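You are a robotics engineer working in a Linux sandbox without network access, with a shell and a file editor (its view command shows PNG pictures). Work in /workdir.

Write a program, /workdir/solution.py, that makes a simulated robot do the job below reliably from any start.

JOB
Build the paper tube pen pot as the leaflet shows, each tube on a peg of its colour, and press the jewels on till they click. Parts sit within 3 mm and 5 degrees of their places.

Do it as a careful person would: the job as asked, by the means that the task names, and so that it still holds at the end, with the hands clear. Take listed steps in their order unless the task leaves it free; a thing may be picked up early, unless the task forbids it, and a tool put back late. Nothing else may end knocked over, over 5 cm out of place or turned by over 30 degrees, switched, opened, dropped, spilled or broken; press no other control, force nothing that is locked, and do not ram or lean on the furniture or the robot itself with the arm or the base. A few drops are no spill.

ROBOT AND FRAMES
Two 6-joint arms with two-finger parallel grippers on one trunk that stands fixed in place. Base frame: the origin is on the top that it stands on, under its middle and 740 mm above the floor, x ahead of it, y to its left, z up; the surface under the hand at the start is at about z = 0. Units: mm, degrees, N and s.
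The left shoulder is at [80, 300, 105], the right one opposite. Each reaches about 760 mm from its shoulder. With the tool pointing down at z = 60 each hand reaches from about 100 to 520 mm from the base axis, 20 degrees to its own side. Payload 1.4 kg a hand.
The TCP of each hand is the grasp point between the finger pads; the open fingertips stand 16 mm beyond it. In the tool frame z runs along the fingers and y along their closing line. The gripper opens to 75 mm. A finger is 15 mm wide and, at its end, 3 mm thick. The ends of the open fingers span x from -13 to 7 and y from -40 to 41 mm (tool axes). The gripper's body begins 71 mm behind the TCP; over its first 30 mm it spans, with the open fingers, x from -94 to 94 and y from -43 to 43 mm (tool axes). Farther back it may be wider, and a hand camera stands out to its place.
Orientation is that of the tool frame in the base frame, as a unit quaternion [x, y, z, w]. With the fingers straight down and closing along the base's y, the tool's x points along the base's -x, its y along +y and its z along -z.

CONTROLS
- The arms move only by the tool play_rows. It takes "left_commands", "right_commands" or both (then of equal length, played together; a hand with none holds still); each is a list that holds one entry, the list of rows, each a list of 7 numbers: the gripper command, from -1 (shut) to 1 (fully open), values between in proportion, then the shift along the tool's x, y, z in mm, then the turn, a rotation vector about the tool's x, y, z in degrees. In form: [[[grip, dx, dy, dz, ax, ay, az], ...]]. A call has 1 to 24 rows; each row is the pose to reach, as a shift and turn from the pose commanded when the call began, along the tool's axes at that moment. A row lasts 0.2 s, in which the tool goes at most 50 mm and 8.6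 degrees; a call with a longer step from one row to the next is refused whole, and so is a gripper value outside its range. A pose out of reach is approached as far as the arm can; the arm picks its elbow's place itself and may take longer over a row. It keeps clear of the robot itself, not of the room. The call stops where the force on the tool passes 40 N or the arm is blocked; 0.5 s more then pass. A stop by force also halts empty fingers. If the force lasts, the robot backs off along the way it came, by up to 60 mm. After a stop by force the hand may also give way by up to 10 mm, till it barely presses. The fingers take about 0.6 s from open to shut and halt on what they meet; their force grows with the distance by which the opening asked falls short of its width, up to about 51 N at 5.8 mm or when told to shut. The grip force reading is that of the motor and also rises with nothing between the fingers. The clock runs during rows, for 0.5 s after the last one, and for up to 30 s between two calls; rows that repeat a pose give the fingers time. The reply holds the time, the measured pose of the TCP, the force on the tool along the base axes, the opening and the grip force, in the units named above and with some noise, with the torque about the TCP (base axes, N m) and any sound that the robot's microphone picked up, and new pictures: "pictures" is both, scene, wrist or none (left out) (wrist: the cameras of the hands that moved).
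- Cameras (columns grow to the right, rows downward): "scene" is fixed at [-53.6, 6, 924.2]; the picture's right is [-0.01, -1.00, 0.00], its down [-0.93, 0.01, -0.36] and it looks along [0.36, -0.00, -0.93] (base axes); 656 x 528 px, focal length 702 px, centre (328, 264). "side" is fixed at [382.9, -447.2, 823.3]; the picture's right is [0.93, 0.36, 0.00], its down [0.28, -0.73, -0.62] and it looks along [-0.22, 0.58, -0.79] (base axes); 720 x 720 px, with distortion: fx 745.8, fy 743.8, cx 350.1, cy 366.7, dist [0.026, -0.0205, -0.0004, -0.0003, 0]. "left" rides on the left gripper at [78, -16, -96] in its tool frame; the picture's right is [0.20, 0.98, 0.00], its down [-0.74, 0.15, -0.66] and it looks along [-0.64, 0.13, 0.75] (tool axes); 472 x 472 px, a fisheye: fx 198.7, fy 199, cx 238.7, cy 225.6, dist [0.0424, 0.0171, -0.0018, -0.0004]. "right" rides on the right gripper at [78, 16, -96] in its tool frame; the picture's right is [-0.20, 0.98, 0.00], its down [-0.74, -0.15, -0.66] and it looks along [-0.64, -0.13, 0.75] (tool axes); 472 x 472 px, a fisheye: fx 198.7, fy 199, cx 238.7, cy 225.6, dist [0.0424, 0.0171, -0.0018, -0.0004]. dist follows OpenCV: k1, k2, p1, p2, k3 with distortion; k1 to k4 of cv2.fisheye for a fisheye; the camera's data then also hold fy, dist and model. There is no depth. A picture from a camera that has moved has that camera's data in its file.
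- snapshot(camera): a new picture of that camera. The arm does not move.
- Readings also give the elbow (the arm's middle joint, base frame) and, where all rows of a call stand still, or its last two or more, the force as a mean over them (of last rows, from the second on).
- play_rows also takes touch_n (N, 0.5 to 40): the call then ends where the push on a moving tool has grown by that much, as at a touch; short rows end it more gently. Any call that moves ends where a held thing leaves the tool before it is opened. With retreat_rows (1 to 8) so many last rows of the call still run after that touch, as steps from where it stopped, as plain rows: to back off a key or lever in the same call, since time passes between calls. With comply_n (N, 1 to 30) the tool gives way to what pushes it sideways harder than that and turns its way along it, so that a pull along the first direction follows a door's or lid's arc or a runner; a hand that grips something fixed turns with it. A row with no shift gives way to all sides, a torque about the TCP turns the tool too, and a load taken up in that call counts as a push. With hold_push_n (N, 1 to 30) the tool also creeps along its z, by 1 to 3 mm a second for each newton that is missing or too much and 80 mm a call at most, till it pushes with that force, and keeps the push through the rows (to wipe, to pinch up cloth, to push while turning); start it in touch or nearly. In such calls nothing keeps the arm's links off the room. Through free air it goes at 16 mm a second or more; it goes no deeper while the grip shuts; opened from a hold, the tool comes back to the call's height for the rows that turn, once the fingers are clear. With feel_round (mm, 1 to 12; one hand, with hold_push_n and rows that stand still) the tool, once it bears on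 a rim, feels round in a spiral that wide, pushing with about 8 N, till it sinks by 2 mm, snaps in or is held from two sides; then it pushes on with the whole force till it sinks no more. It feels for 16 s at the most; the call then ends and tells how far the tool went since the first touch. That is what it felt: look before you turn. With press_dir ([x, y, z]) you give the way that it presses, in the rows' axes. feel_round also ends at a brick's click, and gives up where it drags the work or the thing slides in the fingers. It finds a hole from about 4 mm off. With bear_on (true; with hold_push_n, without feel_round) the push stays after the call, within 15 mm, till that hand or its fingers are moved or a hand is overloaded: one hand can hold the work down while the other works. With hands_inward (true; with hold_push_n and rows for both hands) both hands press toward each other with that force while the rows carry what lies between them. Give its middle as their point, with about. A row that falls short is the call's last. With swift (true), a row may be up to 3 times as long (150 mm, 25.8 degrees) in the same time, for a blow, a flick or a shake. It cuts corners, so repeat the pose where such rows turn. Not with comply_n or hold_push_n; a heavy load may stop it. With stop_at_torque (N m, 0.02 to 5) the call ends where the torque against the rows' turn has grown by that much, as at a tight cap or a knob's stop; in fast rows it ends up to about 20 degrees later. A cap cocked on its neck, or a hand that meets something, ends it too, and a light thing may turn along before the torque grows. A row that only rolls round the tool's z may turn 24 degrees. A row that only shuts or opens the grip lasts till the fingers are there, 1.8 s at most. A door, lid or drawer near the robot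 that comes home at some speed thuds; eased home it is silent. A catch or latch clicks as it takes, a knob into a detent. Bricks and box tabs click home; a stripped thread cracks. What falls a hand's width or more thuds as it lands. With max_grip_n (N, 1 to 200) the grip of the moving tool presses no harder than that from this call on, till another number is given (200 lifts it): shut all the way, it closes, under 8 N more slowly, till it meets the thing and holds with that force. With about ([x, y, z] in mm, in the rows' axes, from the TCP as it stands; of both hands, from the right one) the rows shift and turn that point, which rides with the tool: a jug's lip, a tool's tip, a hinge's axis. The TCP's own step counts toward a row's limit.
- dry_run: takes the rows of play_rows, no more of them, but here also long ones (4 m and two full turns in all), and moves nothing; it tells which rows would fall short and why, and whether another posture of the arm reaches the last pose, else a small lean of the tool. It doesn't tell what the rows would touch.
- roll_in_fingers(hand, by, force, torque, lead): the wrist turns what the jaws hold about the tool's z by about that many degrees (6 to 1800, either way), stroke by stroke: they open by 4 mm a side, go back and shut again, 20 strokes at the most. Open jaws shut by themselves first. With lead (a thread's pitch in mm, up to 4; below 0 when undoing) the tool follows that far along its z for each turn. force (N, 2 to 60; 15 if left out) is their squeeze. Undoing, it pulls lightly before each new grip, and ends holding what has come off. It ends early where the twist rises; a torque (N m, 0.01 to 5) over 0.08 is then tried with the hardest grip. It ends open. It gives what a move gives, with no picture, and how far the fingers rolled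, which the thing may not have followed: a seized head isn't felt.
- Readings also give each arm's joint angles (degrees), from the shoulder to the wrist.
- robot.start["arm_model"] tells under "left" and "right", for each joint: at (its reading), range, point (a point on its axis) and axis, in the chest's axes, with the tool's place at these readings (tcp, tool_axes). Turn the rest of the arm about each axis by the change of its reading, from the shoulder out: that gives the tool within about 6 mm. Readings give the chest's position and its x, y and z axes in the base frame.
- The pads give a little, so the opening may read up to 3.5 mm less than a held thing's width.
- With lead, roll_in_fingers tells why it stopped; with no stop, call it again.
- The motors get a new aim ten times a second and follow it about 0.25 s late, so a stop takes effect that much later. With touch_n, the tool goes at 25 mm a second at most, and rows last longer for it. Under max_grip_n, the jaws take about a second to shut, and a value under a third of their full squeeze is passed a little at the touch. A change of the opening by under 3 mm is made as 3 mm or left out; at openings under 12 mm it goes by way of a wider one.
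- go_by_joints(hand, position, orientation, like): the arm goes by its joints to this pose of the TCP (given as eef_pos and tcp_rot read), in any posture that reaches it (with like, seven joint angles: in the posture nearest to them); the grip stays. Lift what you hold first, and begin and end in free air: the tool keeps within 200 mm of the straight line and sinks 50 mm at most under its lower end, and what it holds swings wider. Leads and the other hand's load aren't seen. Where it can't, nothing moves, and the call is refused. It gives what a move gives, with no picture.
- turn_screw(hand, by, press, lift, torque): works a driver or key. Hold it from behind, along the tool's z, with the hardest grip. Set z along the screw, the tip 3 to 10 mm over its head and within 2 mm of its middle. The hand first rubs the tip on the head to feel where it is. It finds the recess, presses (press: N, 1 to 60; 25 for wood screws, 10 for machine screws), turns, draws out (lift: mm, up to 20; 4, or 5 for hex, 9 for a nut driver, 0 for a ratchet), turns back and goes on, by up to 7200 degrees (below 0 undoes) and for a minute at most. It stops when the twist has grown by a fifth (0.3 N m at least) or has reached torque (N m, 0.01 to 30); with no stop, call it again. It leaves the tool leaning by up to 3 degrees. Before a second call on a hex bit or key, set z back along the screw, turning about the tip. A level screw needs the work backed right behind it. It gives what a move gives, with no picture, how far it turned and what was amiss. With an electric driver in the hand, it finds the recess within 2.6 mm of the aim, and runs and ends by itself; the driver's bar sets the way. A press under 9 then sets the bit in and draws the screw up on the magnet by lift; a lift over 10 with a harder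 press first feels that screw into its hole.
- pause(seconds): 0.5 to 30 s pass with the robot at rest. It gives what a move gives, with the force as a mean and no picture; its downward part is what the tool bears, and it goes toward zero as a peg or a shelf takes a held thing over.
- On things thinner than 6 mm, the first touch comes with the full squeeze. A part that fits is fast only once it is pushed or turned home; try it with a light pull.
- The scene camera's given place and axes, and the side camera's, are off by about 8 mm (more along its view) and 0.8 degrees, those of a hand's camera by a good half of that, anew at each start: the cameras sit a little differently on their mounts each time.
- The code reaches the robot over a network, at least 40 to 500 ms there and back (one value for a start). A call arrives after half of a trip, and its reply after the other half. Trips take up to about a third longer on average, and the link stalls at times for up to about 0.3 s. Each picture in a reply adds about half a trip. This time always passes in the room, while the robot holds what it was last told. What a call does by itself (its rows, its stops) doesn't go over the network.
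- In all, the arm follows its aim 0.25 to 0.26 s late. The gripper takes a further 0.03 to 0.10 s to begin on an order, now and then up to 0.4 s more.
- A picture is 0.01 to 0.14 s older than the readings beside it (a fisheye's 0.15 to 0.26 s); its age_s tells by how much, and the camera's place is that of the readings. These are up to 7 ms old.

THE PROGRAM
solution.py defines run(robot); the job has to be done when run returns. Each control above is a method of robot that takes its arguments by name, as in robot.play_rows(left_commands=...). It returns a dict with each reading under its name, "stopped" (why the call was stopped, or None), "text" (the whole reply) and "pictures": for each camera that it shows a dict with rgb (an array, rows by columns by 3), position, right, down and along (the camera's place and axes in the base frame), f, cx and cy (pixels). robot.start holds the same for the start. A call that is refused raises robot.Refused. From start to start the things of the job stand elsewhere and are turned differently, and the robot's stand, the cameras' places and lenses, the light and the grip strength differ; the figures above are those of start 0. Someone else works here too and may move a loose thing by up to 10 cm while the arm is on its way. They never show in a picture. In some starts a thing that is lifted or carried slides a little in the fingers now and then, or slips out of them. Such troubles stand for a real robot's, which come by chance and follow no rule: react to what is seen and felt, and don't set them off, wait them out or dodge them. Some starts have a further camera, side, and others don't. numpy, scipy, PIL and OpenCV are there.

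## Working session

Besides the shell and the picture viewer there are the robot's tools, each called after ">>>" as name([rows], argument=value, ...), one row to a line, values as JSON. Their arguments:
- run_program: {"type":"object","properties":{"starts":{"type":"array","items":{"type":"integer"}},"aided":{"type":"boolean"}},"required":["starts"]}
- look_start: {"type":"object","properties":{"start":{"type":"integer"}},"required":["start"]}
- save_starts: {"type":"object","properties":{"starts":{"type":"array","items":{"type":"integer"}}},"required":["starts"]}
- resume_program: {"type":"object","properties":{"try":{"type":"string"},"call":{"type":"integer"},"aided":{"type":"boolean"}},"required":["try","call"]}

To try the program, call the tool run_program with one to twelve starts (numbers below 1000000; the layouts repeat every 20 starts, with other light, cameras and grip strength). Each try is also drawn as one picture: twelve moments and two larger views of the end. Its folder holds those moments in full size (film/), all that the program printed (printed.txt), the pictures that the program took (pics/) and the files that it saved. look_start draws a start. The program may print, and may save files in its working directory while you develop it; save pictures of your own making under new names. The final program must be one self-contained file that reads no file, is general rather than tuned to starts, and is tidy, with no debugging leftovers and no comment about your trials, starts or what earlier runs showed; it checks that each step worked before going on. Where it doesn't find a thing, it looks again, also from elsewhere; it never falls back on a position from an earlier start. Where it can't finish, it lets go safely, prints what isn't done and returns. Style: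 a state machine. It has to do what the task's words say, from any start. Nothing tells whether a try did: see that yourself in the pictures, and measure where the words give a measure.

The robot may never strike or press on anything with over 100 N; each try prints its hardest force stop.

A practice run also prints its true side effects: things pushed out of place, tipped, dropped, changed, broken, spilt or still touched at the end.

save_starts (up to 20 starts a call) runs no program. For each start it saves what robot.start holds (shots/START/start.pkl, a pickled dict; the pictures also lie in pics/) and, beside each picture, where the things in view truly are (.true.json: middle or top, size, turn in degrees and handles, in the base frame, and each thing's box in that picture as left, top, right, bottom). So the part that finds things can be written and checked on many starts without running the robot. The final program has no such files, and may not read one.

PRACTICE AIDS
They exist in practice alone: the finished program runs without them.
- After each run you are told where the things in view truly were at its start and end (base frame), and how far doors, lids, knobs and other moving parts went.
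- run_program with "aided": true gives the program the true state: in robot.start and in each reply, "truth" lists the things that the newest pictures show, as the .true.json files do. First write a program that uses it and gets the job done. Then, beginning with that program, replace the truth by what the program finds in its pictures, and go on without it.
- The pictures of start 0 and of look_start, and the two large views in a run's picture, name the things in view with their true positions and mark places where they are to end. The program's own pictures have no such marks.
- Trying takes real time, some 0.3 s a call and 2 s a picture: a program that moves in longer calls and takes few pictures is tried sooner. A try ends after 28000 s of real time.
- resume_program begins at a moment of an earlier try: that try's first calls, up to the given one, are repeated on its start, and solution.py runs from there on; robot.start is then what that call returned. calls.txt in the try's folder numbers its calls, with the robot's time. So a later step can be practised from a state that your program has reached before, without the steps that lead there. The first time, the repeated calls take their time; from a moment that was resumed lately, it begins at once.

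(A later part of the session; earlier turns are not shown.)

>>> run_program(starts=[200,201,202,203,204,205,206,207,208,209,210,211])

```text
start 200: the program ran to its end; ended at 561 s after 272 calls; force stops 0; side effects: none; picture: runs/041_start200/film.png
truly, at the start (base frame, mm): gold paper tube middle [254.0, 215.0, 53.0], turned -90.0 degrees; black paper tube middle [199.0, 162.0, 53.0], turned -90.0 degrees; purple paper tube middle [199.0, -121.0, 53.0], turned -90.0 degrees; purple paper tube middle [254.0, 268.0, 53.0], turned -90.0 degrees; black paper tube middle [254.0, -121.0, 53.0], turned -90.0 degrees; gold paper tube middle [199.0, 268.0, 53.0], turned -90.0 degrees; gold paper tube middle [199.0, -68.0, 53.0], turned -90.0 degrees; black paper tube middle [199.0, -174.0, 53.0], turned -90.0 degrees; purple paper tube middle [254.0, -174.0, 53.0], turned -90.0 degrees; purple paper tube middle [199.0, 215.0, 53.0], turned -90.0 degrees; black paper tube middle [254.0, 162.0, 53.0], turned -90.0 degrees; gold paper tube middle [254.0, -68.0, 53.0], turned -90.0 degrees; glitter rim middle [393.0, 200.0, 20.0], turned -102.0 degrees; pot divider middle [359.0, 47.0, 68.0], turned -90.0 degrees; red jewel middle [406.0, 107.0, 16.0], turned -178.0 degrees; red jewel middle [452.0, -35.0, 16.0], turned 99.0 degrees
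truly, at the end (base frame, mm): gold paper tube middle [247.0, 86.0, 67.0], turned -135.0 degrees; black paper tube middle [266.0, 18.0, 67.0], turned -120.0 degrees; purple paper tube middle [198.0, 36.0, 67.0], turned -46.0 degrees; purple paper tube middle [276.0, 57.0, 67.0], turned -150.0 degrees; black paper tube middle [209.0, 18.0, 67.0], turned -76.0 degrees; gold paper tube middle [248.0, 8.0, 67.0], turned -116.0 degrees; gold paper tube middle [227.0, 86.0, 67.0], turned -120.0 degrees; black paper tube middle [208.0, 76.0, 67.0], turned -45.0 degrees; purple paper tube middle [198.0, 57.0, 67.0], turned -137.0 degrees; purple paper tube middle [276.0, 37.0, 67.0], turned 180.0 degrees; black paper tube middle [266.0, 75.0, 67.0], turned -75.0 degrees; gold paper tube middle [226.0, 8.0, 67.0], turned -75.0 degrees; glitter rim middle [237.0, 46.0, 115.0], turned -179.0 degrees; pot divider middle [237.0, 47.0, 82.0], turned -90.0 degrees; red jewel middle [209.0, 74.0, 130.0], turned -177.0 degrees; red jewel middle [264.0, 75.0, 130.0], turned 55.0 degrees
The pen pot is built.

start 201: the program ran to its end; ended at 711 s after 321 calls; force stops 0; side effects: none; picture: runs/041_start201/film.png
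truly, at the start (base frame, mm): gold paper tube middle [304.0, 215.0, 53.0], turned -90.0 degrees; black paper tube middle [249.0, 162.0, 53.0], turned -90.0 degrees; purple paper tube middle [249.0, -121.0, 53.0], turned -90.0 degrees; purple paper tube middle [304.0, 268.0, 53.0], turned -90.0 degrees; black paper tube middle [304.0, -121.0, 53.0], turned -90.0 degrees; gold paper tube middle [249.0, 268.0, 53.0], turned -90.0 degrees; gold paper tube middle [249.0, -68.0, 53.0], turned -90.0 degrees; black paper tube middle [249.0, -174.0, 53.0], turned -90.0 degrees; purple paper tube middle [304.0, -174.0, 53.0], turned -90.0 degrees; purple paper tube middle [249.0, 215.0, 53.0], turned -90.0 degrees; black paper tube middle [304.0, 162.0, 53.0], turned -90.0 degrees; gold paper tube middle [304.0, -68.0, 53.0], turned -90.0 degrees; glitter rim middle [443.0, 238.0, 20.0], turned -88.0 degrees; pot divider middle [409.0, 47.0, 68.0], turned -90.0 degrees; red jewel middle [502.0, 136.0, 16.0], turned 9.0 degrees; red jewel middle [400.0, -132.0, 16.0], turned 45.0 degrees
truly, at the end (base frame, mm): gold paper tube middle [298.0, 8.0, 67.0], turned -135.0 degrees; black paper tube middle [259.0, 75.0, 67.0], turned -103.0 degrees; purple paper tube middle [326.0, 37.0, 67.0], turned -135.0 degrees; purple paper tube middle [326.0, 57.0, 67.0], turned -164.0 degrees; black paper tube middle [316.0, 18.0, 67.0], turned -90.0 degrees; gold paper tube middle [298.0, 86.0, 67.0], turned -106.0 degrees; gold paper tube middle [277.0, 86.0, 67.0], turned -105.0 degrees; black paper tube middle [258.0, 18.0, 67.0], turned -90.0 degrees; purple paper tube middle [248.0, 57.0, 67.0], turned -42.0 degrees; purple paper tube middle [248.0, 36.0, 67.0], turned -62.0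 degrees; black paper tube middle [316.0, 76.0, 67.0], turned -90.0 degrees; gold paper tube middle [277.0, 8.0, 67.0], turned -90.0 degrees; glitter rim middle [288.0, 47.0, 115.0], turned -90.0 degrees; pot divider middle [287.0, 47.0, 82.0], turned -90.0 degrees; red jewel middle [260.0, 75.0, 130.0], turned -6.0 degrees; red jewel middle [316.0, 19.0, 130.0], turned 44.0 degrees
The pen pot is built.

start 202: the program ran to its end; ended at 736 s after 369 calls; force stops 0; side effects: none; picture: runs/041_start202/film.png
truly, at the start (base frame, mm): gold paper tube middle [254.0, 215.0, 53.0], turned -90.0 degrees; black paper tube middle [199.0, 162.0, 53.0], turned -90.0 degrees; purple paper tube middle [199.0, -121.0, 53.0], turned -90.0 degrees; purple paper tube middle [254.0, 268.0, 53.0], turned -90.0 degrees; black paper tube middle [254.0, -121.0, 53.0], turned -90.0 degrees; gold paper tube middle [199.0, 268.0, 53.0], turned -90.0 degrees; gold paper tube middle [199.0, -68.0, 53.0], turned -90.0 degrees; black paper tube middle [199.0, -174.0, 53.0], turned -90.0 degrees; purple paper tube middle [254.0, -174.0, 53.0], turned -90.0 degrees; purple paper tube middle [199.0, 215.0, 53.0], turned -90.0 degrees; black paper tube middle [254.0, 162.0, 53.0], turned -90.0 degrees; gold paper tube middle [254.0, -68.0, 53.0], turned -90.0 degrees; glitter rim middle [369.0, 197.0, 20.0], turned -90.0 degrees; pot divider middle [359.0, 47.0, 68.0], turned -90.0 degrees; red jewel middle [452.0, 232.0, 16.0], turned -69.0 degrees; red jewel middle [390.0, -45.0, 16.0], turned -8.0 degrees
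truly, at the end (base frame, mm): gold paper tube middle [248.0, 8.0, 67.0], turned -135.0 degrees; black paper tube middle [209.0, 75.0, 67.0], turned -15.0 degrees; purple paper tube middle [198.0, 36.0, 67.0], turned -60.0 degrees; purple paper tube middle [276.0, 57.0, 67.0], turned -165.0 degrees; black paper tube middle [209.0, 18.0, 67.0], turned -76.0 degrees; gold paper tube middle [227.0, 86.0, 67.0], turned -119.0 degrees; gold paper tube middle [247.0, 86.0, 67.0], turned -89.0 degrees; black paper tube middle [266.0, 18.0, 67.0], turned -44.0 degrees; purple paper tube middle [198.0, 57.0, 67.0], turned -120.0 degrees; purple paper tube middle [276.0, 37.0, 67.0], turned -180.0 degrees; black paper tube middle [265.0, 76.0, 67.0], turned -90.0 degrees; gold paper tube middle [227.0, 8.0, 67.0], turned -76.0 degrees; glitter rim middle [237.0, 47.0, 115.0], turned -90.0 degrees; pot divider middle [237.0, 47.0, 82.0], turned -90.0 degrees; red jewel middle [265.0, 19.0, 130.0], turned -68.0 degrees; red jewel middle [209.0, 20.0, 130.0], turned -9.0 degrees
The pen pot is built.

start 203: the program ran to its end; ended at 716 s after 328 calls; force stops 0; side effects: none; picture: runs/041_start203/film.png
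truly, at the start (base frame, mm): gold paper tube middle [304.0, 315.0, 53.0], turned -90.0 degrees; black paper tube middle [249.0, 262.0, 53.0], turned -90.0 degrees; purple paper tube middle [249.0, -21.0, 53.0], turned -90.0 degrees; purple paper tube middle [304.0, 368.0, 53.0], turned -90.0 degrees; black paper tube middle [304.0, -21.0, 53.0], turned -90.0 degrees; gold paper tube middle [249.0, 368.0, 53.0], turned -90.0 degrees; gold paper tube middle [249.0, 32.0, 53.0], turned -90.0 degrees; black paper tube middle [249.0, -74.0, 53.0], turned -90.0 degrees; purple paper tube middle [304.0, -74.0, 53.0], turned -90.0 degrees; purple paper tube middle [249.0, 315.0, 53.0], turned -90.0 degrees; black paper tube middle [304.0, 262.0, 53.0], turned -90.0 degrees; gold paper tube middle [304.0, 32.0, 53.0], turned -90.0 degrees; glitter rim middle [439.0, 259.0, 20.0], turned -132.0 degrees; pot divider middle [409.0, 147.0, 68.0], turned -90.0 degrees; red jewel middle [499.0, 72.0, 16.0], turned -172.0 degrees; red jewel middle [451.0, 122.0, 16.0], turned -67.0 degrees
truly, at the end (base frame, mm): gold paper tube middle [277.0, 108.0, 67.0], turned -135.0 degrees; black paper tube middle [259.0, 176.0, 67.0], turned -16.0 degrees; purple paper tube middle [326.0, 137.0, 67.0], turned -78.0 degrees; purple paper tube middle [326.0, 158.0, 67.0], turned 180.0 degrees; black paper tube middle [259.0, 118.0, 67.0], turned -75.0 degrees; gold paper tube middle [298.0, 186.0, 67.0], turned -120.0 degrees; gold paper tube middle [298.0, 108.0, 67.0], turned -15.0 degrees; black paper tube middle [316.0, 119.0, 67.0], turned -16.0 degrees; purple paper tube middle [248.0, 137.0, 67.0], turned -120.0 degrees; purple paper tube middle [248.0, 158.0, 67.0], turned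 150.0 degrees; black paper tube middle [316.0, 176.0, 67.0], turned -90.0 degrees; gold paper tube middle [277.0, 186.0, 67.0], turned -77.0 degrees; glitter rim middle [287.0, 148.0, 115.0], turned -180.0 degrees; pot divider middle [287.0, 147.0, 82.0], turned -90.0 degrees; red jewel middle [315.0, 121.0, 130.0], turned -142.0 degrees; red jewel middle [314.0, 176.0, 130.0], turned -96.0 degrees
The pen pot is built.

start 204: the program ran to its end; ended at 697 s after 331 calls; force stops 0; side effects: none; picture: runs/041_start204/film.png
truly, at the start (base frame, mm): gold paper tube middle [204.0, 165.0, 53.0], turned -90.0 degrees; black paper tube middle [149.0, 112.0, 53.0], turned -90.0 degrees; purple paper tube middle [149.0, -171.0, 53.0], turned -90.0 degrees; purple paper tube middle [204.0, 218.0, 53.0], turned -90.0 degrees; black paper tube middle [204.0, -171.0, 53.0], turned -90.0 degrees; gold paper tube middle [149.0, 218.0, 53.0], turned -90.0 degrees; gold paper tube middle [149.0, -118.0, 53.0], turned -90.0 degrees; black paper tube middle [149.0, -224.0, 53.0], turned -90.0 degrees; purple paper tube middle [204.0, -224.0, 53.0], turned -90.0 degrees; purple paper tube middle [149.0, 165.0, 53.0], turned -90.0 degrees; black paper tube middle [204.0, 112.0, 53.0], turned -90.0 degrees; gold paper tube middle [204.0, -118.0, 53.0], turned -90.0 degrees; glitter rim middle [347.0, 146.0, 20.0], turned 99.0 degrees; pot divider middle [309.0, -3.0, 68.0], turned -90.0 degrees; red jewel middle [373.0, -108.0, 16.0], turned 71.0 degrees; red jewel middle [261.0, -183.0, 16.0], turned 142.0 degrees
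truly, at the end (base frame, mm): gold paper tube middle [198.0, -42.0, 67.0], turned -135.0 degrees; black paper tube middle [216.0, 25.0, 67.0], turned -75.0 degrees; purple paper tube middle [148.0, 7.0, 67.0], turned -108.0 degrees; purple paper tube middle [226.0, 8.0, 67.0], turned -150.0 degrees; black paper tube middle [216.0, -31.0, 67.0], turned -91.0 degrees; gold paper tube middle [177.0, 36.0, 67.0], turned -105.0 degrees; gold paper tube middle [198.0, 36.0, 67.0], turned -105.0 degrees; black paper tube middle [159.0, -31.0, 67.0], turned -45.0 degrees; purple paper tube middle [226.0, -14.0, 67.0], turned -120.0 degrees; purple paper tube middle [148.0, -14.0, 67.0], turned -165.0 degrees; black paper tube middle [159.0, 26.0, 67.0], turned -90.0 degrees; gold paper tube middle [176.0, -42.0, 67.0], turned -75.0 degrees; glitter rim middle [187.0, -3.0, 115.0], turned 90.0 degrees; pot divider middle [187.0, -3.0, 82.0], turned -90.0 degrees; red jewel middle [160.0, -31.0, 130.0], turned 72.0 degrees; red jewel middle [215.0, -31.0, 130.0], turned -111.0 degrees
The pen pot is built.

start 205: the program ran to its end; ended at 604 s after 307 calls; force stops 0; side effects: none; picture: runs/041_start205/film.png
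truly, at the start (base frame, mm): gold paper tube middle [254.0, 215.0, 53.0], turned -90.0 degrees; black paper tube middle [199.0, 162.0, 53.0], turned -90.0 degrees; purple paper tube middle [199.0, -121.0, 53.0], turned -90.0 degrees; purple paper tube middle [254.0, 268.0, 53.0], turned -90.0 degrees; black paper tube middle [254.0, -121.0, 53.0], turned -90.0 degrees; gold paper tube middle [199.0, 268.0, 53.0], turned -90.0 degrees; gold paper tube middle [199.0, -68.0, 53.0], turned -90.0 degrees; black paper tube middle [199.0, -174.0, 53.0], turned -90.0 degrees; purple paper tube middle [254.0, -174.0, 53.0], turned -90.0 degrees; purple paper tube middle [199.0, 215.0, 53.0], turned -90.0 degrees; black paper tube middle [254.0, 162.0, 53.0], turned -90.0 degrees; gold paper tube middle [254.0, -68.0, 53.0], turned -90.0 degrees; glitter rim middle [369.0, 197.0, 20.0], turned -90.0 degrees; pot divider middle [359.0, 47.0, 68.0], turned -90.0 degrees; red jewel middle [292.0, 202.0, 16.0], turned -140.0 degrees; red jewel middle [362.0, 120.0, 16.0], turned -178.0 degrees
truly, at the end (base frame, mm): gold paper tube middle [248.0, 86.0, 67.0], turned -105.0 degrees; black paper tube middle [266.0, 18.0, 67.0], turned -120.0 degrees; purple paper tube middle [198.0, 37.0, 67.0], turned -76.0 degrees; purple paper tube middle [276.0, 58.0, 67.0], turned -150.0 degrees; black paper tube middle [208.0, 18.0, 67.0], turned -76.0 degrees; gold paper tube middle [227.0, 8.0, 67.0], turned -135.0 degrees; gold paper tube middle [226.0, 86.0, 67.0], turned -16.0 degrees; black paper tube middle [208.0, 75.0, 67.0], turned -45.0 degrees; purple paper tube middle [198.0, 57.0, 67.0], turned -105.0 degrees; purple paper tube middle [277.0, 36.0, 67.0], turned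 -180.0 degrees; black paper tube middle [266.0, 75.0, 67.0], turned -90.0 degrees; glitter rim middle [237.0, 46.0, 115.0], turned -90.0 degrees; pot divider middle [237.0, 46.0, 82.0], turned -90.0 degrees; red jewel middle [265.0, 74.0, 130.0], turned -110.0 degrees; red jewel middle [210.0, 74.0, 130.0], turned -179.0 degrees; red jewel middle [210.0, 19.0, 130.0], turned -79.0 degrees
The pen pot is built.

start 206: the program ran to its end; ended at 638 s after 318 calls; force stops 0; side effects: none; picture: runs/041_start206/film.png
truly, at the start (base frame, mm): gold paper tube middle [304.0, 165.0, 53.0], turned -90.0 degrees; black paper tube middle [249.0, 112.0, 53.0], turned -90.0 degrees; purple paper tube middle [249.0, -171.0, 53.0], turned -90.0 degrees; purple paper tube middle [304.0, 218.0, 53.0], turned -90.0 degrees; black paper tube middle [304.0, -171.0, 53.0], turned -90.0 degrees; gold paper tube middle [249.0, 218.0, 53.0], turned -90.0 degrees; gold paper tube middle [249.0, -118.0, 53.0], turned -90.0 degrees; black paper tube middle [249.0, -224.0, 53.0], turned -90.0 degrees; purple paper tube middle [304.0, -224.0, 53.0], turned -90.0 degrees; purple paper tube middle [249.0, 165.0, 53.0], turned -90.0 degrees; black paper tube middle [304.0, 112.0, 53.0], turned -90.0 degrees; gold paper tube middle [304.0, -118.0, 53.0], turned -90.0 degrees; glitter rim middle [436.0, 191.0, 20.0], turned -46.0 degrees; pot divider middle [409.0, -3.0, 68.0], turned -90.0 degrees; red jewel middle [448.0, -146.0, 16.0], turned -156.0 degrees; red jewel middle [403.0, 92.0, 16.0], turned -24.0 degrees
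truly, at the end (base frame, mm): gold paper tube middle [277.0, 36.0, 67.0], turned -105.0 degrees; black paper tube middle [259.0, -31.0, 67.0], turned -56.0 degrees; purple paper tube middle [248.0, 7.0, 67.0], turned -105.0 degrees; purple paper tube middle [327.0, 8.0, 67.0], turned -148.0 degrees; gold paper tube middle [298.0, 36.0, 67.0], turned -122.0 degrees; gold paper tube middle [277.0, -42.0, 67.0], turned -45.0 degrees; black paper tube middle [258.0, 26.0, 67.0], turned -45.0 degrees; purple paper tube middle [326.0, -13.0, 67.0], turned -120.0 degrees; purple paper tube middle [248.0, -13.0, 67.0], turned -148.0 degrees; black paper tube middle [316.0, 25.0, 67.0], turned -90.0 degrees; glitter rim middle [287.0, -3.0, 115.0], turned -91.0 degrees; pot divider middle [288.0, -3.0, 82.0], turned -90.0 degrees; red jewel middle [315.0, 25.0, 130.0], turned 169.0 degrees; red jewel middle [260.0, 25.0, 130.0], turned -24.0 degrees; red jewel middle [259.0, -30.0, 130.0], turned 82.0 degrees; red jewel middle [314.0, -31.0, 130.0], turned 29.0 degrees
The pen pot is built.

start 207: the program ran to its end; ended at 682 s after 331 calls; force stops 0; side effects: none; picture: runs/041_start207/film.png
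truly, at the start (base frame, mm): gold paper tube middle [332.0, 114.0, 53.0], turned -135.0 degrees; black paper tube middle [255.0, 115.0, 53.0], turned -135.0 degrees; purple paper tube middle [55.0, -85.0, 53.0], turned -135.0 degrees; purple paper tube middle [369.0, 151.0, 53.0], turned -135.0 degrees; black paper tube middle [94.0, -124.0, 53.0], turned -135.0 degrees; gold paper tube middle [330.0, 190.0, 53.0], turned -135.0 degrees; gold paper tube middle [93.0, -47.0, 53.0], turned -135.0 degrees; black paper tube middle [18.0, -122.0, 53.0], turned -135.0 degrees; purple paper tube middle [57.0, -161.0, 53.0], turned -135.0 degrees; purple paper tube middle [293.0, 153.0, 53.0], turned -135.0 degrees; black paper tube middle [294.0, 76.0, 53.0], turned -135.0 degrees; gold paper tube middle [132.0, -86.0, 53.0], turned -135.0 degrees; glitter rim middle [436.0, 71.0, 20.0], turned 125.0 degrees; pot divider middle [287.0, -79.0, 68.0], turned -135.0 degrees; red jewel middle [405.0, -46.0, 16.0], turned 137.0 degrees; red jewel middle [250.0, -227.0, 16.0], turned -43.0 degrees
truly, at the end (base frame, mm): gold paper tube middle [181.0, -28.0, 67.0], turned -60.0 degrees; black paper tube middle [160.0, 7.0, 67.0], turned -103.0 degrees; purple paper tube middle [166.0, 27.0, 67.0], turned -165.0 degrees; purple paper tube middle [221.0, -28.0, 67.0], turned -136.0 degrees; black paper tube middle [201.0, -34.0, 67.0], turned -55.0 degrees; gold paper tube middle [221.0, 43.0, 67.0], turned -135.0 degrees; black paper tube middle [201.0, 48.0, 67.0], turned 166.0 degrees; purple paper tube middle [181.0, 42.0, 67.0], turned -150.0 degrees; purple paper tube middle [236.0, -13.0, 67.0], turned -75.0 degrees; black paper tube middle [241.0, 7.0, 67.0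], turned -165.0 degrees; gold paper tube middle [166.0, -13.0, 67.0], turned -135.0 degrees; glitter rim middle [201.0, 6.0, 115.0], turned 135.0 degrees; pot divider middle [201.0, 8.0, 82.0], turned -135.0 degrees; red jewel middle [162.0, 6.0, 130.0], turned -147.0 degrees; red jewel middle [240.0, 6.0, 130.0], turned 2.0 degrees; red jewel middle [201.0, -33.0, 130.0], turned -94.0 degrees
The pen pot is built.

start 208: the program ran to its end; ended at 689 s after 305 calls; force stops 0; side effects: none; picture: runs/041_start208/film.png
truly, at the start (base frame, mm): gold paper tube middle [254.0, 315.0, 53.0], turned -90.0 degrees; black paper tube middle [199.0, 262.0, 53.0], turned -90.0 degrees; purple paper tube middle [199.0, -21.0, 53.0], turned -90.0 degrees; purple paper tube middle [254.0, 368.0, 53.0], turned -90.0 degrees; black paper tube middle [254.0, -21.0, 53.0], turned -90.0 degrees; gold paper tube middle [199.0, 368.0, 53.0], turned -90.0 degrees; gold paper tube middle [199.0, 32.0, 53.0], turned -90.0 degrees; black paper tube middle [199.0, -74.0, 53.0], turned -90.0 degrees; purple paper tube middle [254.0, -74.0, 53.0], turned -90.0 degrees; purple paper tube middle [199.0, 315.0, 53.0], turned -90.0 degrees; black paper tube middle [254.0, 262.0, 53.0], turned -90.0 degrees; gold paper tube middle [254.0, 32.0, 53.0], turned -90.0 degrees; glitter rim middle [383.0, 313.0, 20.0], turned 135.0 degrees; pot divider middle [359.0, 147.0, 68.0], turned -90.0 degrees; red jewel middle [434.0, -36.0, 16.0], turned -140.0 degrees; red jewel middle [323.0, 79.0, 16.0], turned 85.0 degrees
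truly, at the end (base frame, mm): gold paper tube middle [248.0, 186.0, 67.0], turned -135.0 degrees; black paper tube middle [265.0, 119.0, 67.0], turned -105.0 degrees; purple paper tube middle [198.0, 137.0, 67.0], turned -60.0 degrees; purple paper tube middle [276.0, 137.0, 67.0], turned 180.0 degrees; black paper tube middle [266.0, 176.0, 67.0], turned -61.0 degrees; gold paper tube middle [227.0, 186.0, 67.0], turned -166.0 degrees; gold paper tube middle [248.0, 108.0, 67.0], turned -15.0 degrees; black paper tube middle [209.0, 176.0, 67.0], turned -30.0 degrees; purple paper tube middle [276.0, 158.0, 67.0], turned -91.0 degrees; purple paper tube middle [198.0, 158.0, 67.0], turned 150.0 degrees; black paper tube middle [209.0, 118.0, 67.0], turned -120.0 degrees; gold paper tube middle [227.0, 108.0, 67.0], turned -90.0 degrees; glitter rim middle [237.0, 147.0, 115.0], turned 90.0 degrees; pot divider middle [237.0, 148.0, 82.0], turned -90.0 degrees; red jewel middle [209.0, 175.0, 130.0], turned -140.0 degrees; red jewel middle [210.0, 120.0, 130.0], turned 70.0 degrees
The pen pot is built.

start 209: the program ran to its end; ended at 631 s after 282 calls; force stops 0; side effects: none; picture: runs/041_start209/film.png
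truly, at the start (base frame, mm): gold paper tube middle [304.0, 165.0, 53.0], turned -90.0 degrees; black paper tube middle [249.0, 112.0, 53.0], turned -90.0 degrees; purple paper tube middle [249.0, -171.0, 53.0], turned -90.0 degrees; purple paper tube middle [304.0, 218.0, 53.0], turned -90.0 degrees; black paper tube middle [304.0, -171.0, 53.0], turned -90.0 degrees; gold paper tube middle [249.0, 218.0, 53.0], turned -90.0 degrees; gold paper tube middle [249.0, -118.0, 53.0], turned -90.0 degrees; black paper tube middle [249.0, -224.0, 53.0], turned -90.0 degrees; purple paper tube middle [304.0, -224.0, 53.0], turned -90.0 degrees; purple paper tube middle [249.0, 165.0, 53.0], turned -90.0 degrees; black paper tube middle [304.0, 112.0, 53.0], turned -90.0 degrees; gold paper tube middle [304.0, -118.0, 53.0], turned -90.0 degrees; glitter rim middle [404.0, 211.0, 20.0], turned -84.0 degrees; pot divider middle [409.0, -3.0, 68.0], turned -90.0 degrees; red jewel middle [444.0, 20.0, 16.0], turned -26.0 degrees; red jewel middle [383.0, 107.0, 16.0], turned 96.0 degrees
truly, at the end (base frame, mm): gold paper tube middle [277.0, -42.0, 67.0], turned -135.0 degrees; black paper tube middle [259.0, -32.0, 67.0], turned -180.0 degrees; purple paper tube middle [326.0, 8.0, 67.0], turned 0.0 degrees; purple paper tube middle [248.0, -13.0, 67.0], turned -90.0 degrees; black paper tube middle [316.0, -31.0, 67.0], turned -91.0 degrees; gold paper tube middle [298.0, 36.0, 67.0], turned -120.0 degrees; gold paper tube middle [276.0, 36.0, 67.0], turned -135.0 degrees; black paper tube middle [315.0, 26.0, 67.0], turned -90.0 degrees; purple paper tube middle [327.0, -14.0, 67.0], turned -30.0 degrees; purple paper tube middle [248.0, 8.0, 67.0], turned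 -120.0 degrees; black paper tube middle [259.0, 26.0, 67.0], turned -120.0 degrees; gold paper tube middle [298.0, -42.0, 67.0], turned -90.0 degrees; glitter rim middle [288.0, -3.0, 115.0], turned -90.0 degrees; pot divider middle [287.0, -3.0, 82.0], turned -90.0 degrees; red jewel middle [260.0, -30.0, 130.0], turned 34.0 degrees; red jewel middle [261.0, 25.0, 130.0], turned 97.0 degrees
The pen pot is built.

start 210: the program ran to its end; ended at 676 s after 325 calls; force stops 0; side effects: none; picture: runs/041_start210/film.png
truly, at the start (base frame, mm): gold paper tube middle [304.0, 265.0, 53.0], turned -90.0 degrees; black paper tube middle [249.0, 212.0, 53.0], turned -90.0 degrees; purple paper tube middle [249.0, -71.0, 53.0], turned -90.0 degrees; purple paper tube middle [304.0, 318.0, 53.0], turned -90.0 degrees; black paper tube middle [304.0, -71.0, 53.0], turned -90.0 degrees; gold paper tube middle [249.0, 318.0, 53.0], turned -90.0 degrees; gold paper tube middle [249.0, -18.0, 53.0], turned -90.0 degrees; black paper tube middle [249.0, -124.0, 53.0], turned -90.0 degrees; purple paper tube middle [304.0, -124.0, 53.0], turned -90.0 degrees; purple paper tube middle [249.0, 265.0, 53.0], turned -90.0 degrees; black paper tube middle [304.0, 212.0, 53.0], turned -90.0 degrees; gold paper tube middle [304.0, -18.0, 53.0], turned -90.0 degrees; glitter rim middle [440.0, 212.0, 20.0], turned -94.0 degrees; pot divider middle [409.0, 97.0, 68.0], turned -90.0 degrees; red jewel middle [385.0, -102.0, 16.0], turned -114.0 degrees; red jewel middle [448.0, -43.0, 16.0], turned -40.0 degrees
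truly, at the end (base frame, mm): gold paper tube middle [277.0, 58.0, 67.0], turned -136.0 degrees; black paper tube middle [316.0, 69.0, 67.0], turned -6.0 degrees; purple paper tube middle [248.0, 86.0, 67.0], turned -91.0 degrees; purple paper tube middle [326.0, 108.0, 67.0], turned -180.0 degrees; black paper tube middle [259.0, 68.0, 67.0], turned -89.0 degrees; gold paper tube middle [277.0, 136.0, 67.0], turned -134.0 degrees; gold paper tube middle [298.0, 58.0, 67.0], turned -15.0 degrees; black paper tube middle [258.0, 125.0, 67.0], turned -32.0 degrees; purple paper tube middle [326.0, 86.0, 67.0], turned -135.0 degrees; purple paper tube middle [248.0, 107.0, 67.0], turned 165.0 degrees; black paper tube middle [316.0, 125.0, 67.0], turned -89.0 degrees; gold paper tube middle [298.0, 136.0, 67.0], turned -74.0 degrees; glitter rim middle [287.0, 97.0, 115.0], turned -90.0 degrees; pot divider middle [287.0, 97.0, 82.0], turned -90.0 degrees; red jewel middle [314.0, 69.0, 130.0], turned -69.0 degrees; red jewel middle [259.0, 69.0, 130.0], turned -26.0 degrees
The pen pot is built.

start 211: the program ran to its end; ended at 778 s after 332 calls; force stops 0; side effects: none; picture: runs/041_start211/film.png
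truly, at the start (base frame, mm): gold paper tube middle [304.0, 165.0, 53.0], turned -90.0 degrees; black paper tube middle [249.0, 112.0, 53.0], turned -90.0 degrees; purple paper tube middle [249.0, -171.0, 53.0], turned -90.0 degrees; purple paper tube middle [304.0, 218.0, 53.0], turned -90.0 degrees; black paper tube middle [304.0, -171.0, 53.0], turned -90.0 degrees; gold paper tube middle [249.0, 218.0, 53.0], turned -90.0 degrees; gold paper tube middle [249.0, -118.0, 53.0], turned -90.0 degrees; black paper tube middle [249.0, -224.0, 53.0], turned -90.0 degrees; purple paper tube middle [304.0, -224.0, 53.0], turned -90.0 degrees; purple paper tube middle [249.0, 165.0, 53.0], turned -90.0 degrees; black paper tube middle [304.0, 112.0, 53.0], turned -90.0 degrees; gold paper tube middle [304.0, -118.0, 53.0], turned -90.0 degrees; glitter rim middle [442.0, 178.0, 20.0], turned 75.0 degrees; pot divider middle [409.0, -3.0, 68.0], turned -90.0 degrees; red jewel middle [494.0, 25.0, 16.0], turned 51.0 degrees; red jewel middle [377.0, -40.0, 16.0], turned 125.0 degrees
truly, at the end (base frame, mm): gold paper tube middle [276.0, -42.0, 67.0], turned -134.0 degrees; black paper tube middle [259.0, -32.0, 67.0], turned 179.0 degrees; purple paper tube middle [326.0, 8.0, 67.0], turned 0.0 degrees; purple paper tube middle [248.0, -13.0, 67.0], turned -105.0 degrees; black paper tube middle [316.0, -31.0, 67.0], turned -60.0 degrees; gold paper tube middle [298.0, 36.0, 67.0], turned -120.0 degrees; gold paper tube middle [277.0, 36.0, 67.0], turned -120.0 degrees; black paper tube middle [316.0, 26.0, 67.0], turned -77.0 degrees; purple paper tube middle [326.0, -13.0, 67.0], turned -30.0 degrees; purple paper tube middle [248.0, 7.0, 67.0], turned -105.0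 degrees; black paper tube middle [259.0, 26.0, 67.0], turned -120.0 degrees; gold paper tube middle [297.0, -42.0, 67.0], turned -90.0 degrees; glitter rim middle [287.0, -2.0, 115.0], turned 0.0 degrees; pot divider middle [287.0, -3.0, 82.0], turned -90.0 degrees; red jewel middle [259.0, -30.0, 130.0], turned 67.0 degrees; red jewel middle [314.0, -30.0, 130.0], turned 168.0 degrees
The pen pot is built.
```

```bash
cd /workdir && cmp pot.py solution.py && echo same && wc -l solution.py && ls runs | grep '^041' && ls runs/041_start200 && for d in runs/041_*; do echo "== $d"; cat $d/printed.txt | head -30; done
```

```text
same
2262 solution.py
041_start200
041_start201
041_start202
041_start203
041_start204
041_start205
041_start206
041_start207
041_start208
041_start209
041_start210
041_start211
calls.txt
film
film.png
pics
printed.txt
solution.py
== runs/041_start200
The pen pot is built.
== runs/041_start201
The pen pot is built.
== runs/041_start202
The pen pot is built.
== runs/041_start203
The pen pot is built.
== runs/041_start204
The pen pot is built.
== runs/041_start205
The pen pot is built.
== runs/041_start206
The pen pot is built.
== runs/041_start207
The pen pot is built.
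== runs/041_start208
The pen pot is built.
== runs/041_start209
The pen pot is built.
== runs/041_start210
The pen pot is built.
== runs/041_start211
The pen pot is built.
```

```bash
cd /workdir && head -5 runs/041_start200/calls.txt; for d in runs/041_*; do echo "== $d: $(wc -l < $d/calls.txt) calls"; grep -n -i -E "thud|pop|left the tool|leaves|crack|slid" $d/calls.txt | head; done; grep -n -E "open\(|pickle|imwrite|imread|np\.load|np\.save|truth|start [0-9]|trial|debug|TODO" solution.py
```

```text
1 0.1 s snapshot
2 0.4 s snapshot
3 4.7 s play_rows
4 6.7 s play_rows
5 9.0 s play_rows
== runs/041_start200: 272 calls
== runs/041_start201: 321 calls
== runs/041_start202: 369 calls
== runs/041_start203: 328 calls
== runs/041_start204: 331 calls
== runs/041_start205: 307 calls
== runs/041_start206: 318 calls
== runs/041_start207: 331 calls
== runs/041_start208: 305 calls
== runs/041_start209: 282 calls
== runs/041_start210: 325 calls
== runs/041_start211: 332 calls
```

View /workdir/runs/041_start202/film.png

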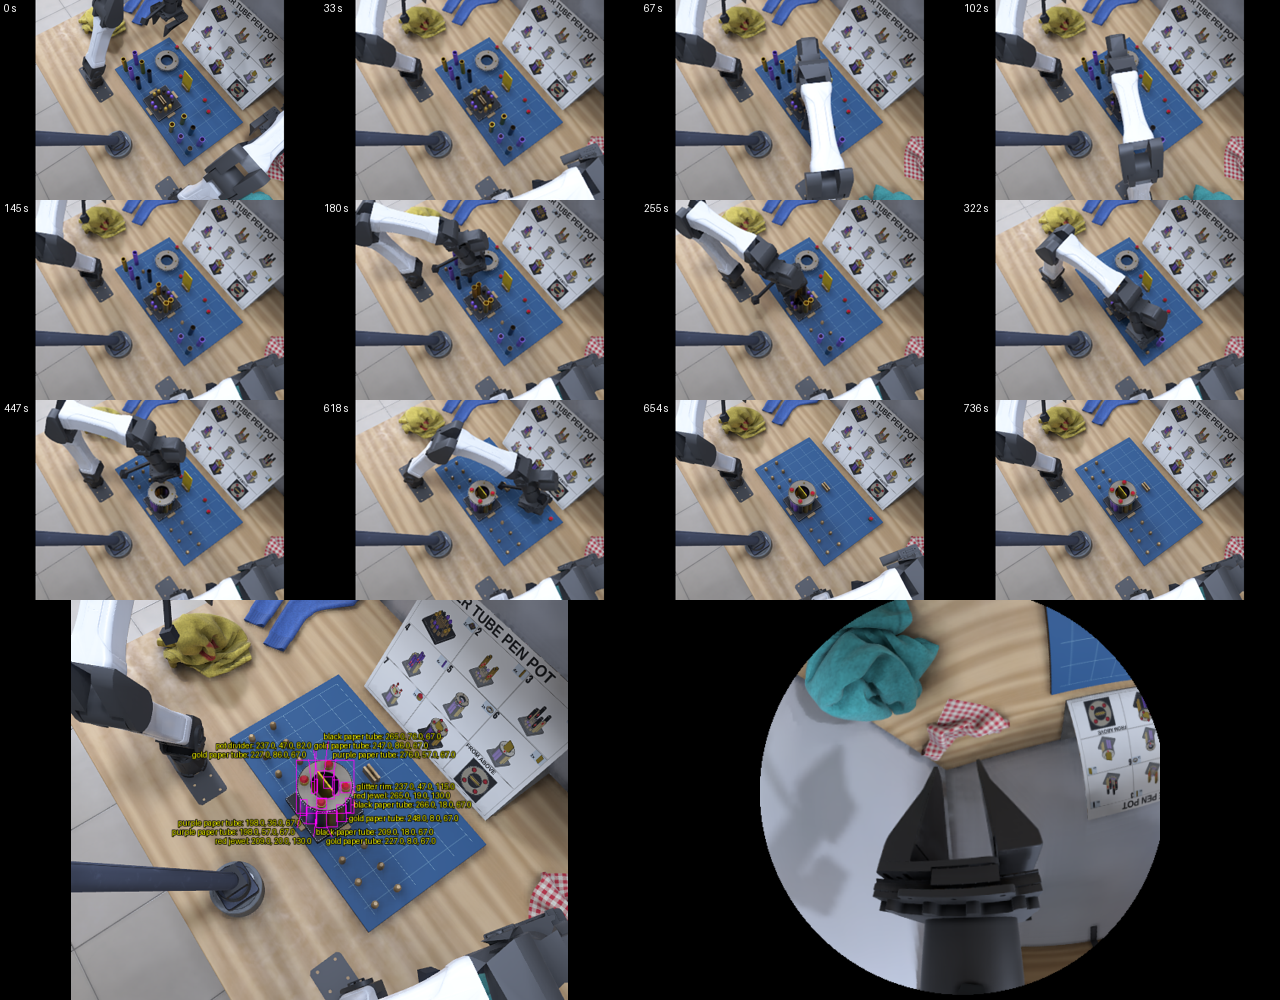

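```bash
cd /workdir && cut -d' ' -f4- runs/041_start202/calls.txt | sort | uniq -c; tail -3 runs/041_start202/calls.txt; ls runs/041_start202/pics | head -20; ls runs/041_start202/pics | wc -l; ls runs/041_start202/film; cat runs/041_start202/pics/$(ls runs/041_start202/pics | grep json | head -1); for d in runs/041_*; do tail -1 $d/calls.txt; done
```

```text
    365 play_rows
      4 snapshot
367 729.2 s play_rows
368 731.0 s play_rows
369 736.2 s play_rows
000_left.json
000_left.png
000_right.json
000_right.png
000_scene.json
000_scene.png
000_side.json
000_side.png
001_scene.json
001_scene.png
002_side.json
002_side.png
003_left.json
003_left.png
004_left.json
004_left.png
006_left.json
006_left.png
007_left.json
007_left.png
670
00_0s.png
01_33s.png
02_67s.png
03_102s.png
04_145s.png
05_180s.png
06_255s.png
07_322s.png
08_447s.png
09_618s.png
10_654s.png
11_736s.png
{"position": [320.5, 283.0, 216.0], "right": [-0.2049, 0.9788, -0.0037], "down": [0.7351, 0.1565, 0.6596], "along": [0.6461, 0.1324, -0.7516], "f": 198.7, "cx": 238.7, "cy": 225.6, "fy": 199.0, "dist": [0.0424, 0.0171, -0.0018, -0.0004], "model": "fisheye", "age_s": 0.238}272 560.5 s play_rows
321 710.9 s play_rows
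369 736.2 s play_rows
328 716.2 s play_rows
331 697.1 s play_rows
307 604.0 s play_rows
318 638.4 s play_rows
331 681.9 s play_rows
305 688.8 s play_rows
282 631.1 s play_rows
325 676.1 s play_rows
332 778.0 s play_rows
```

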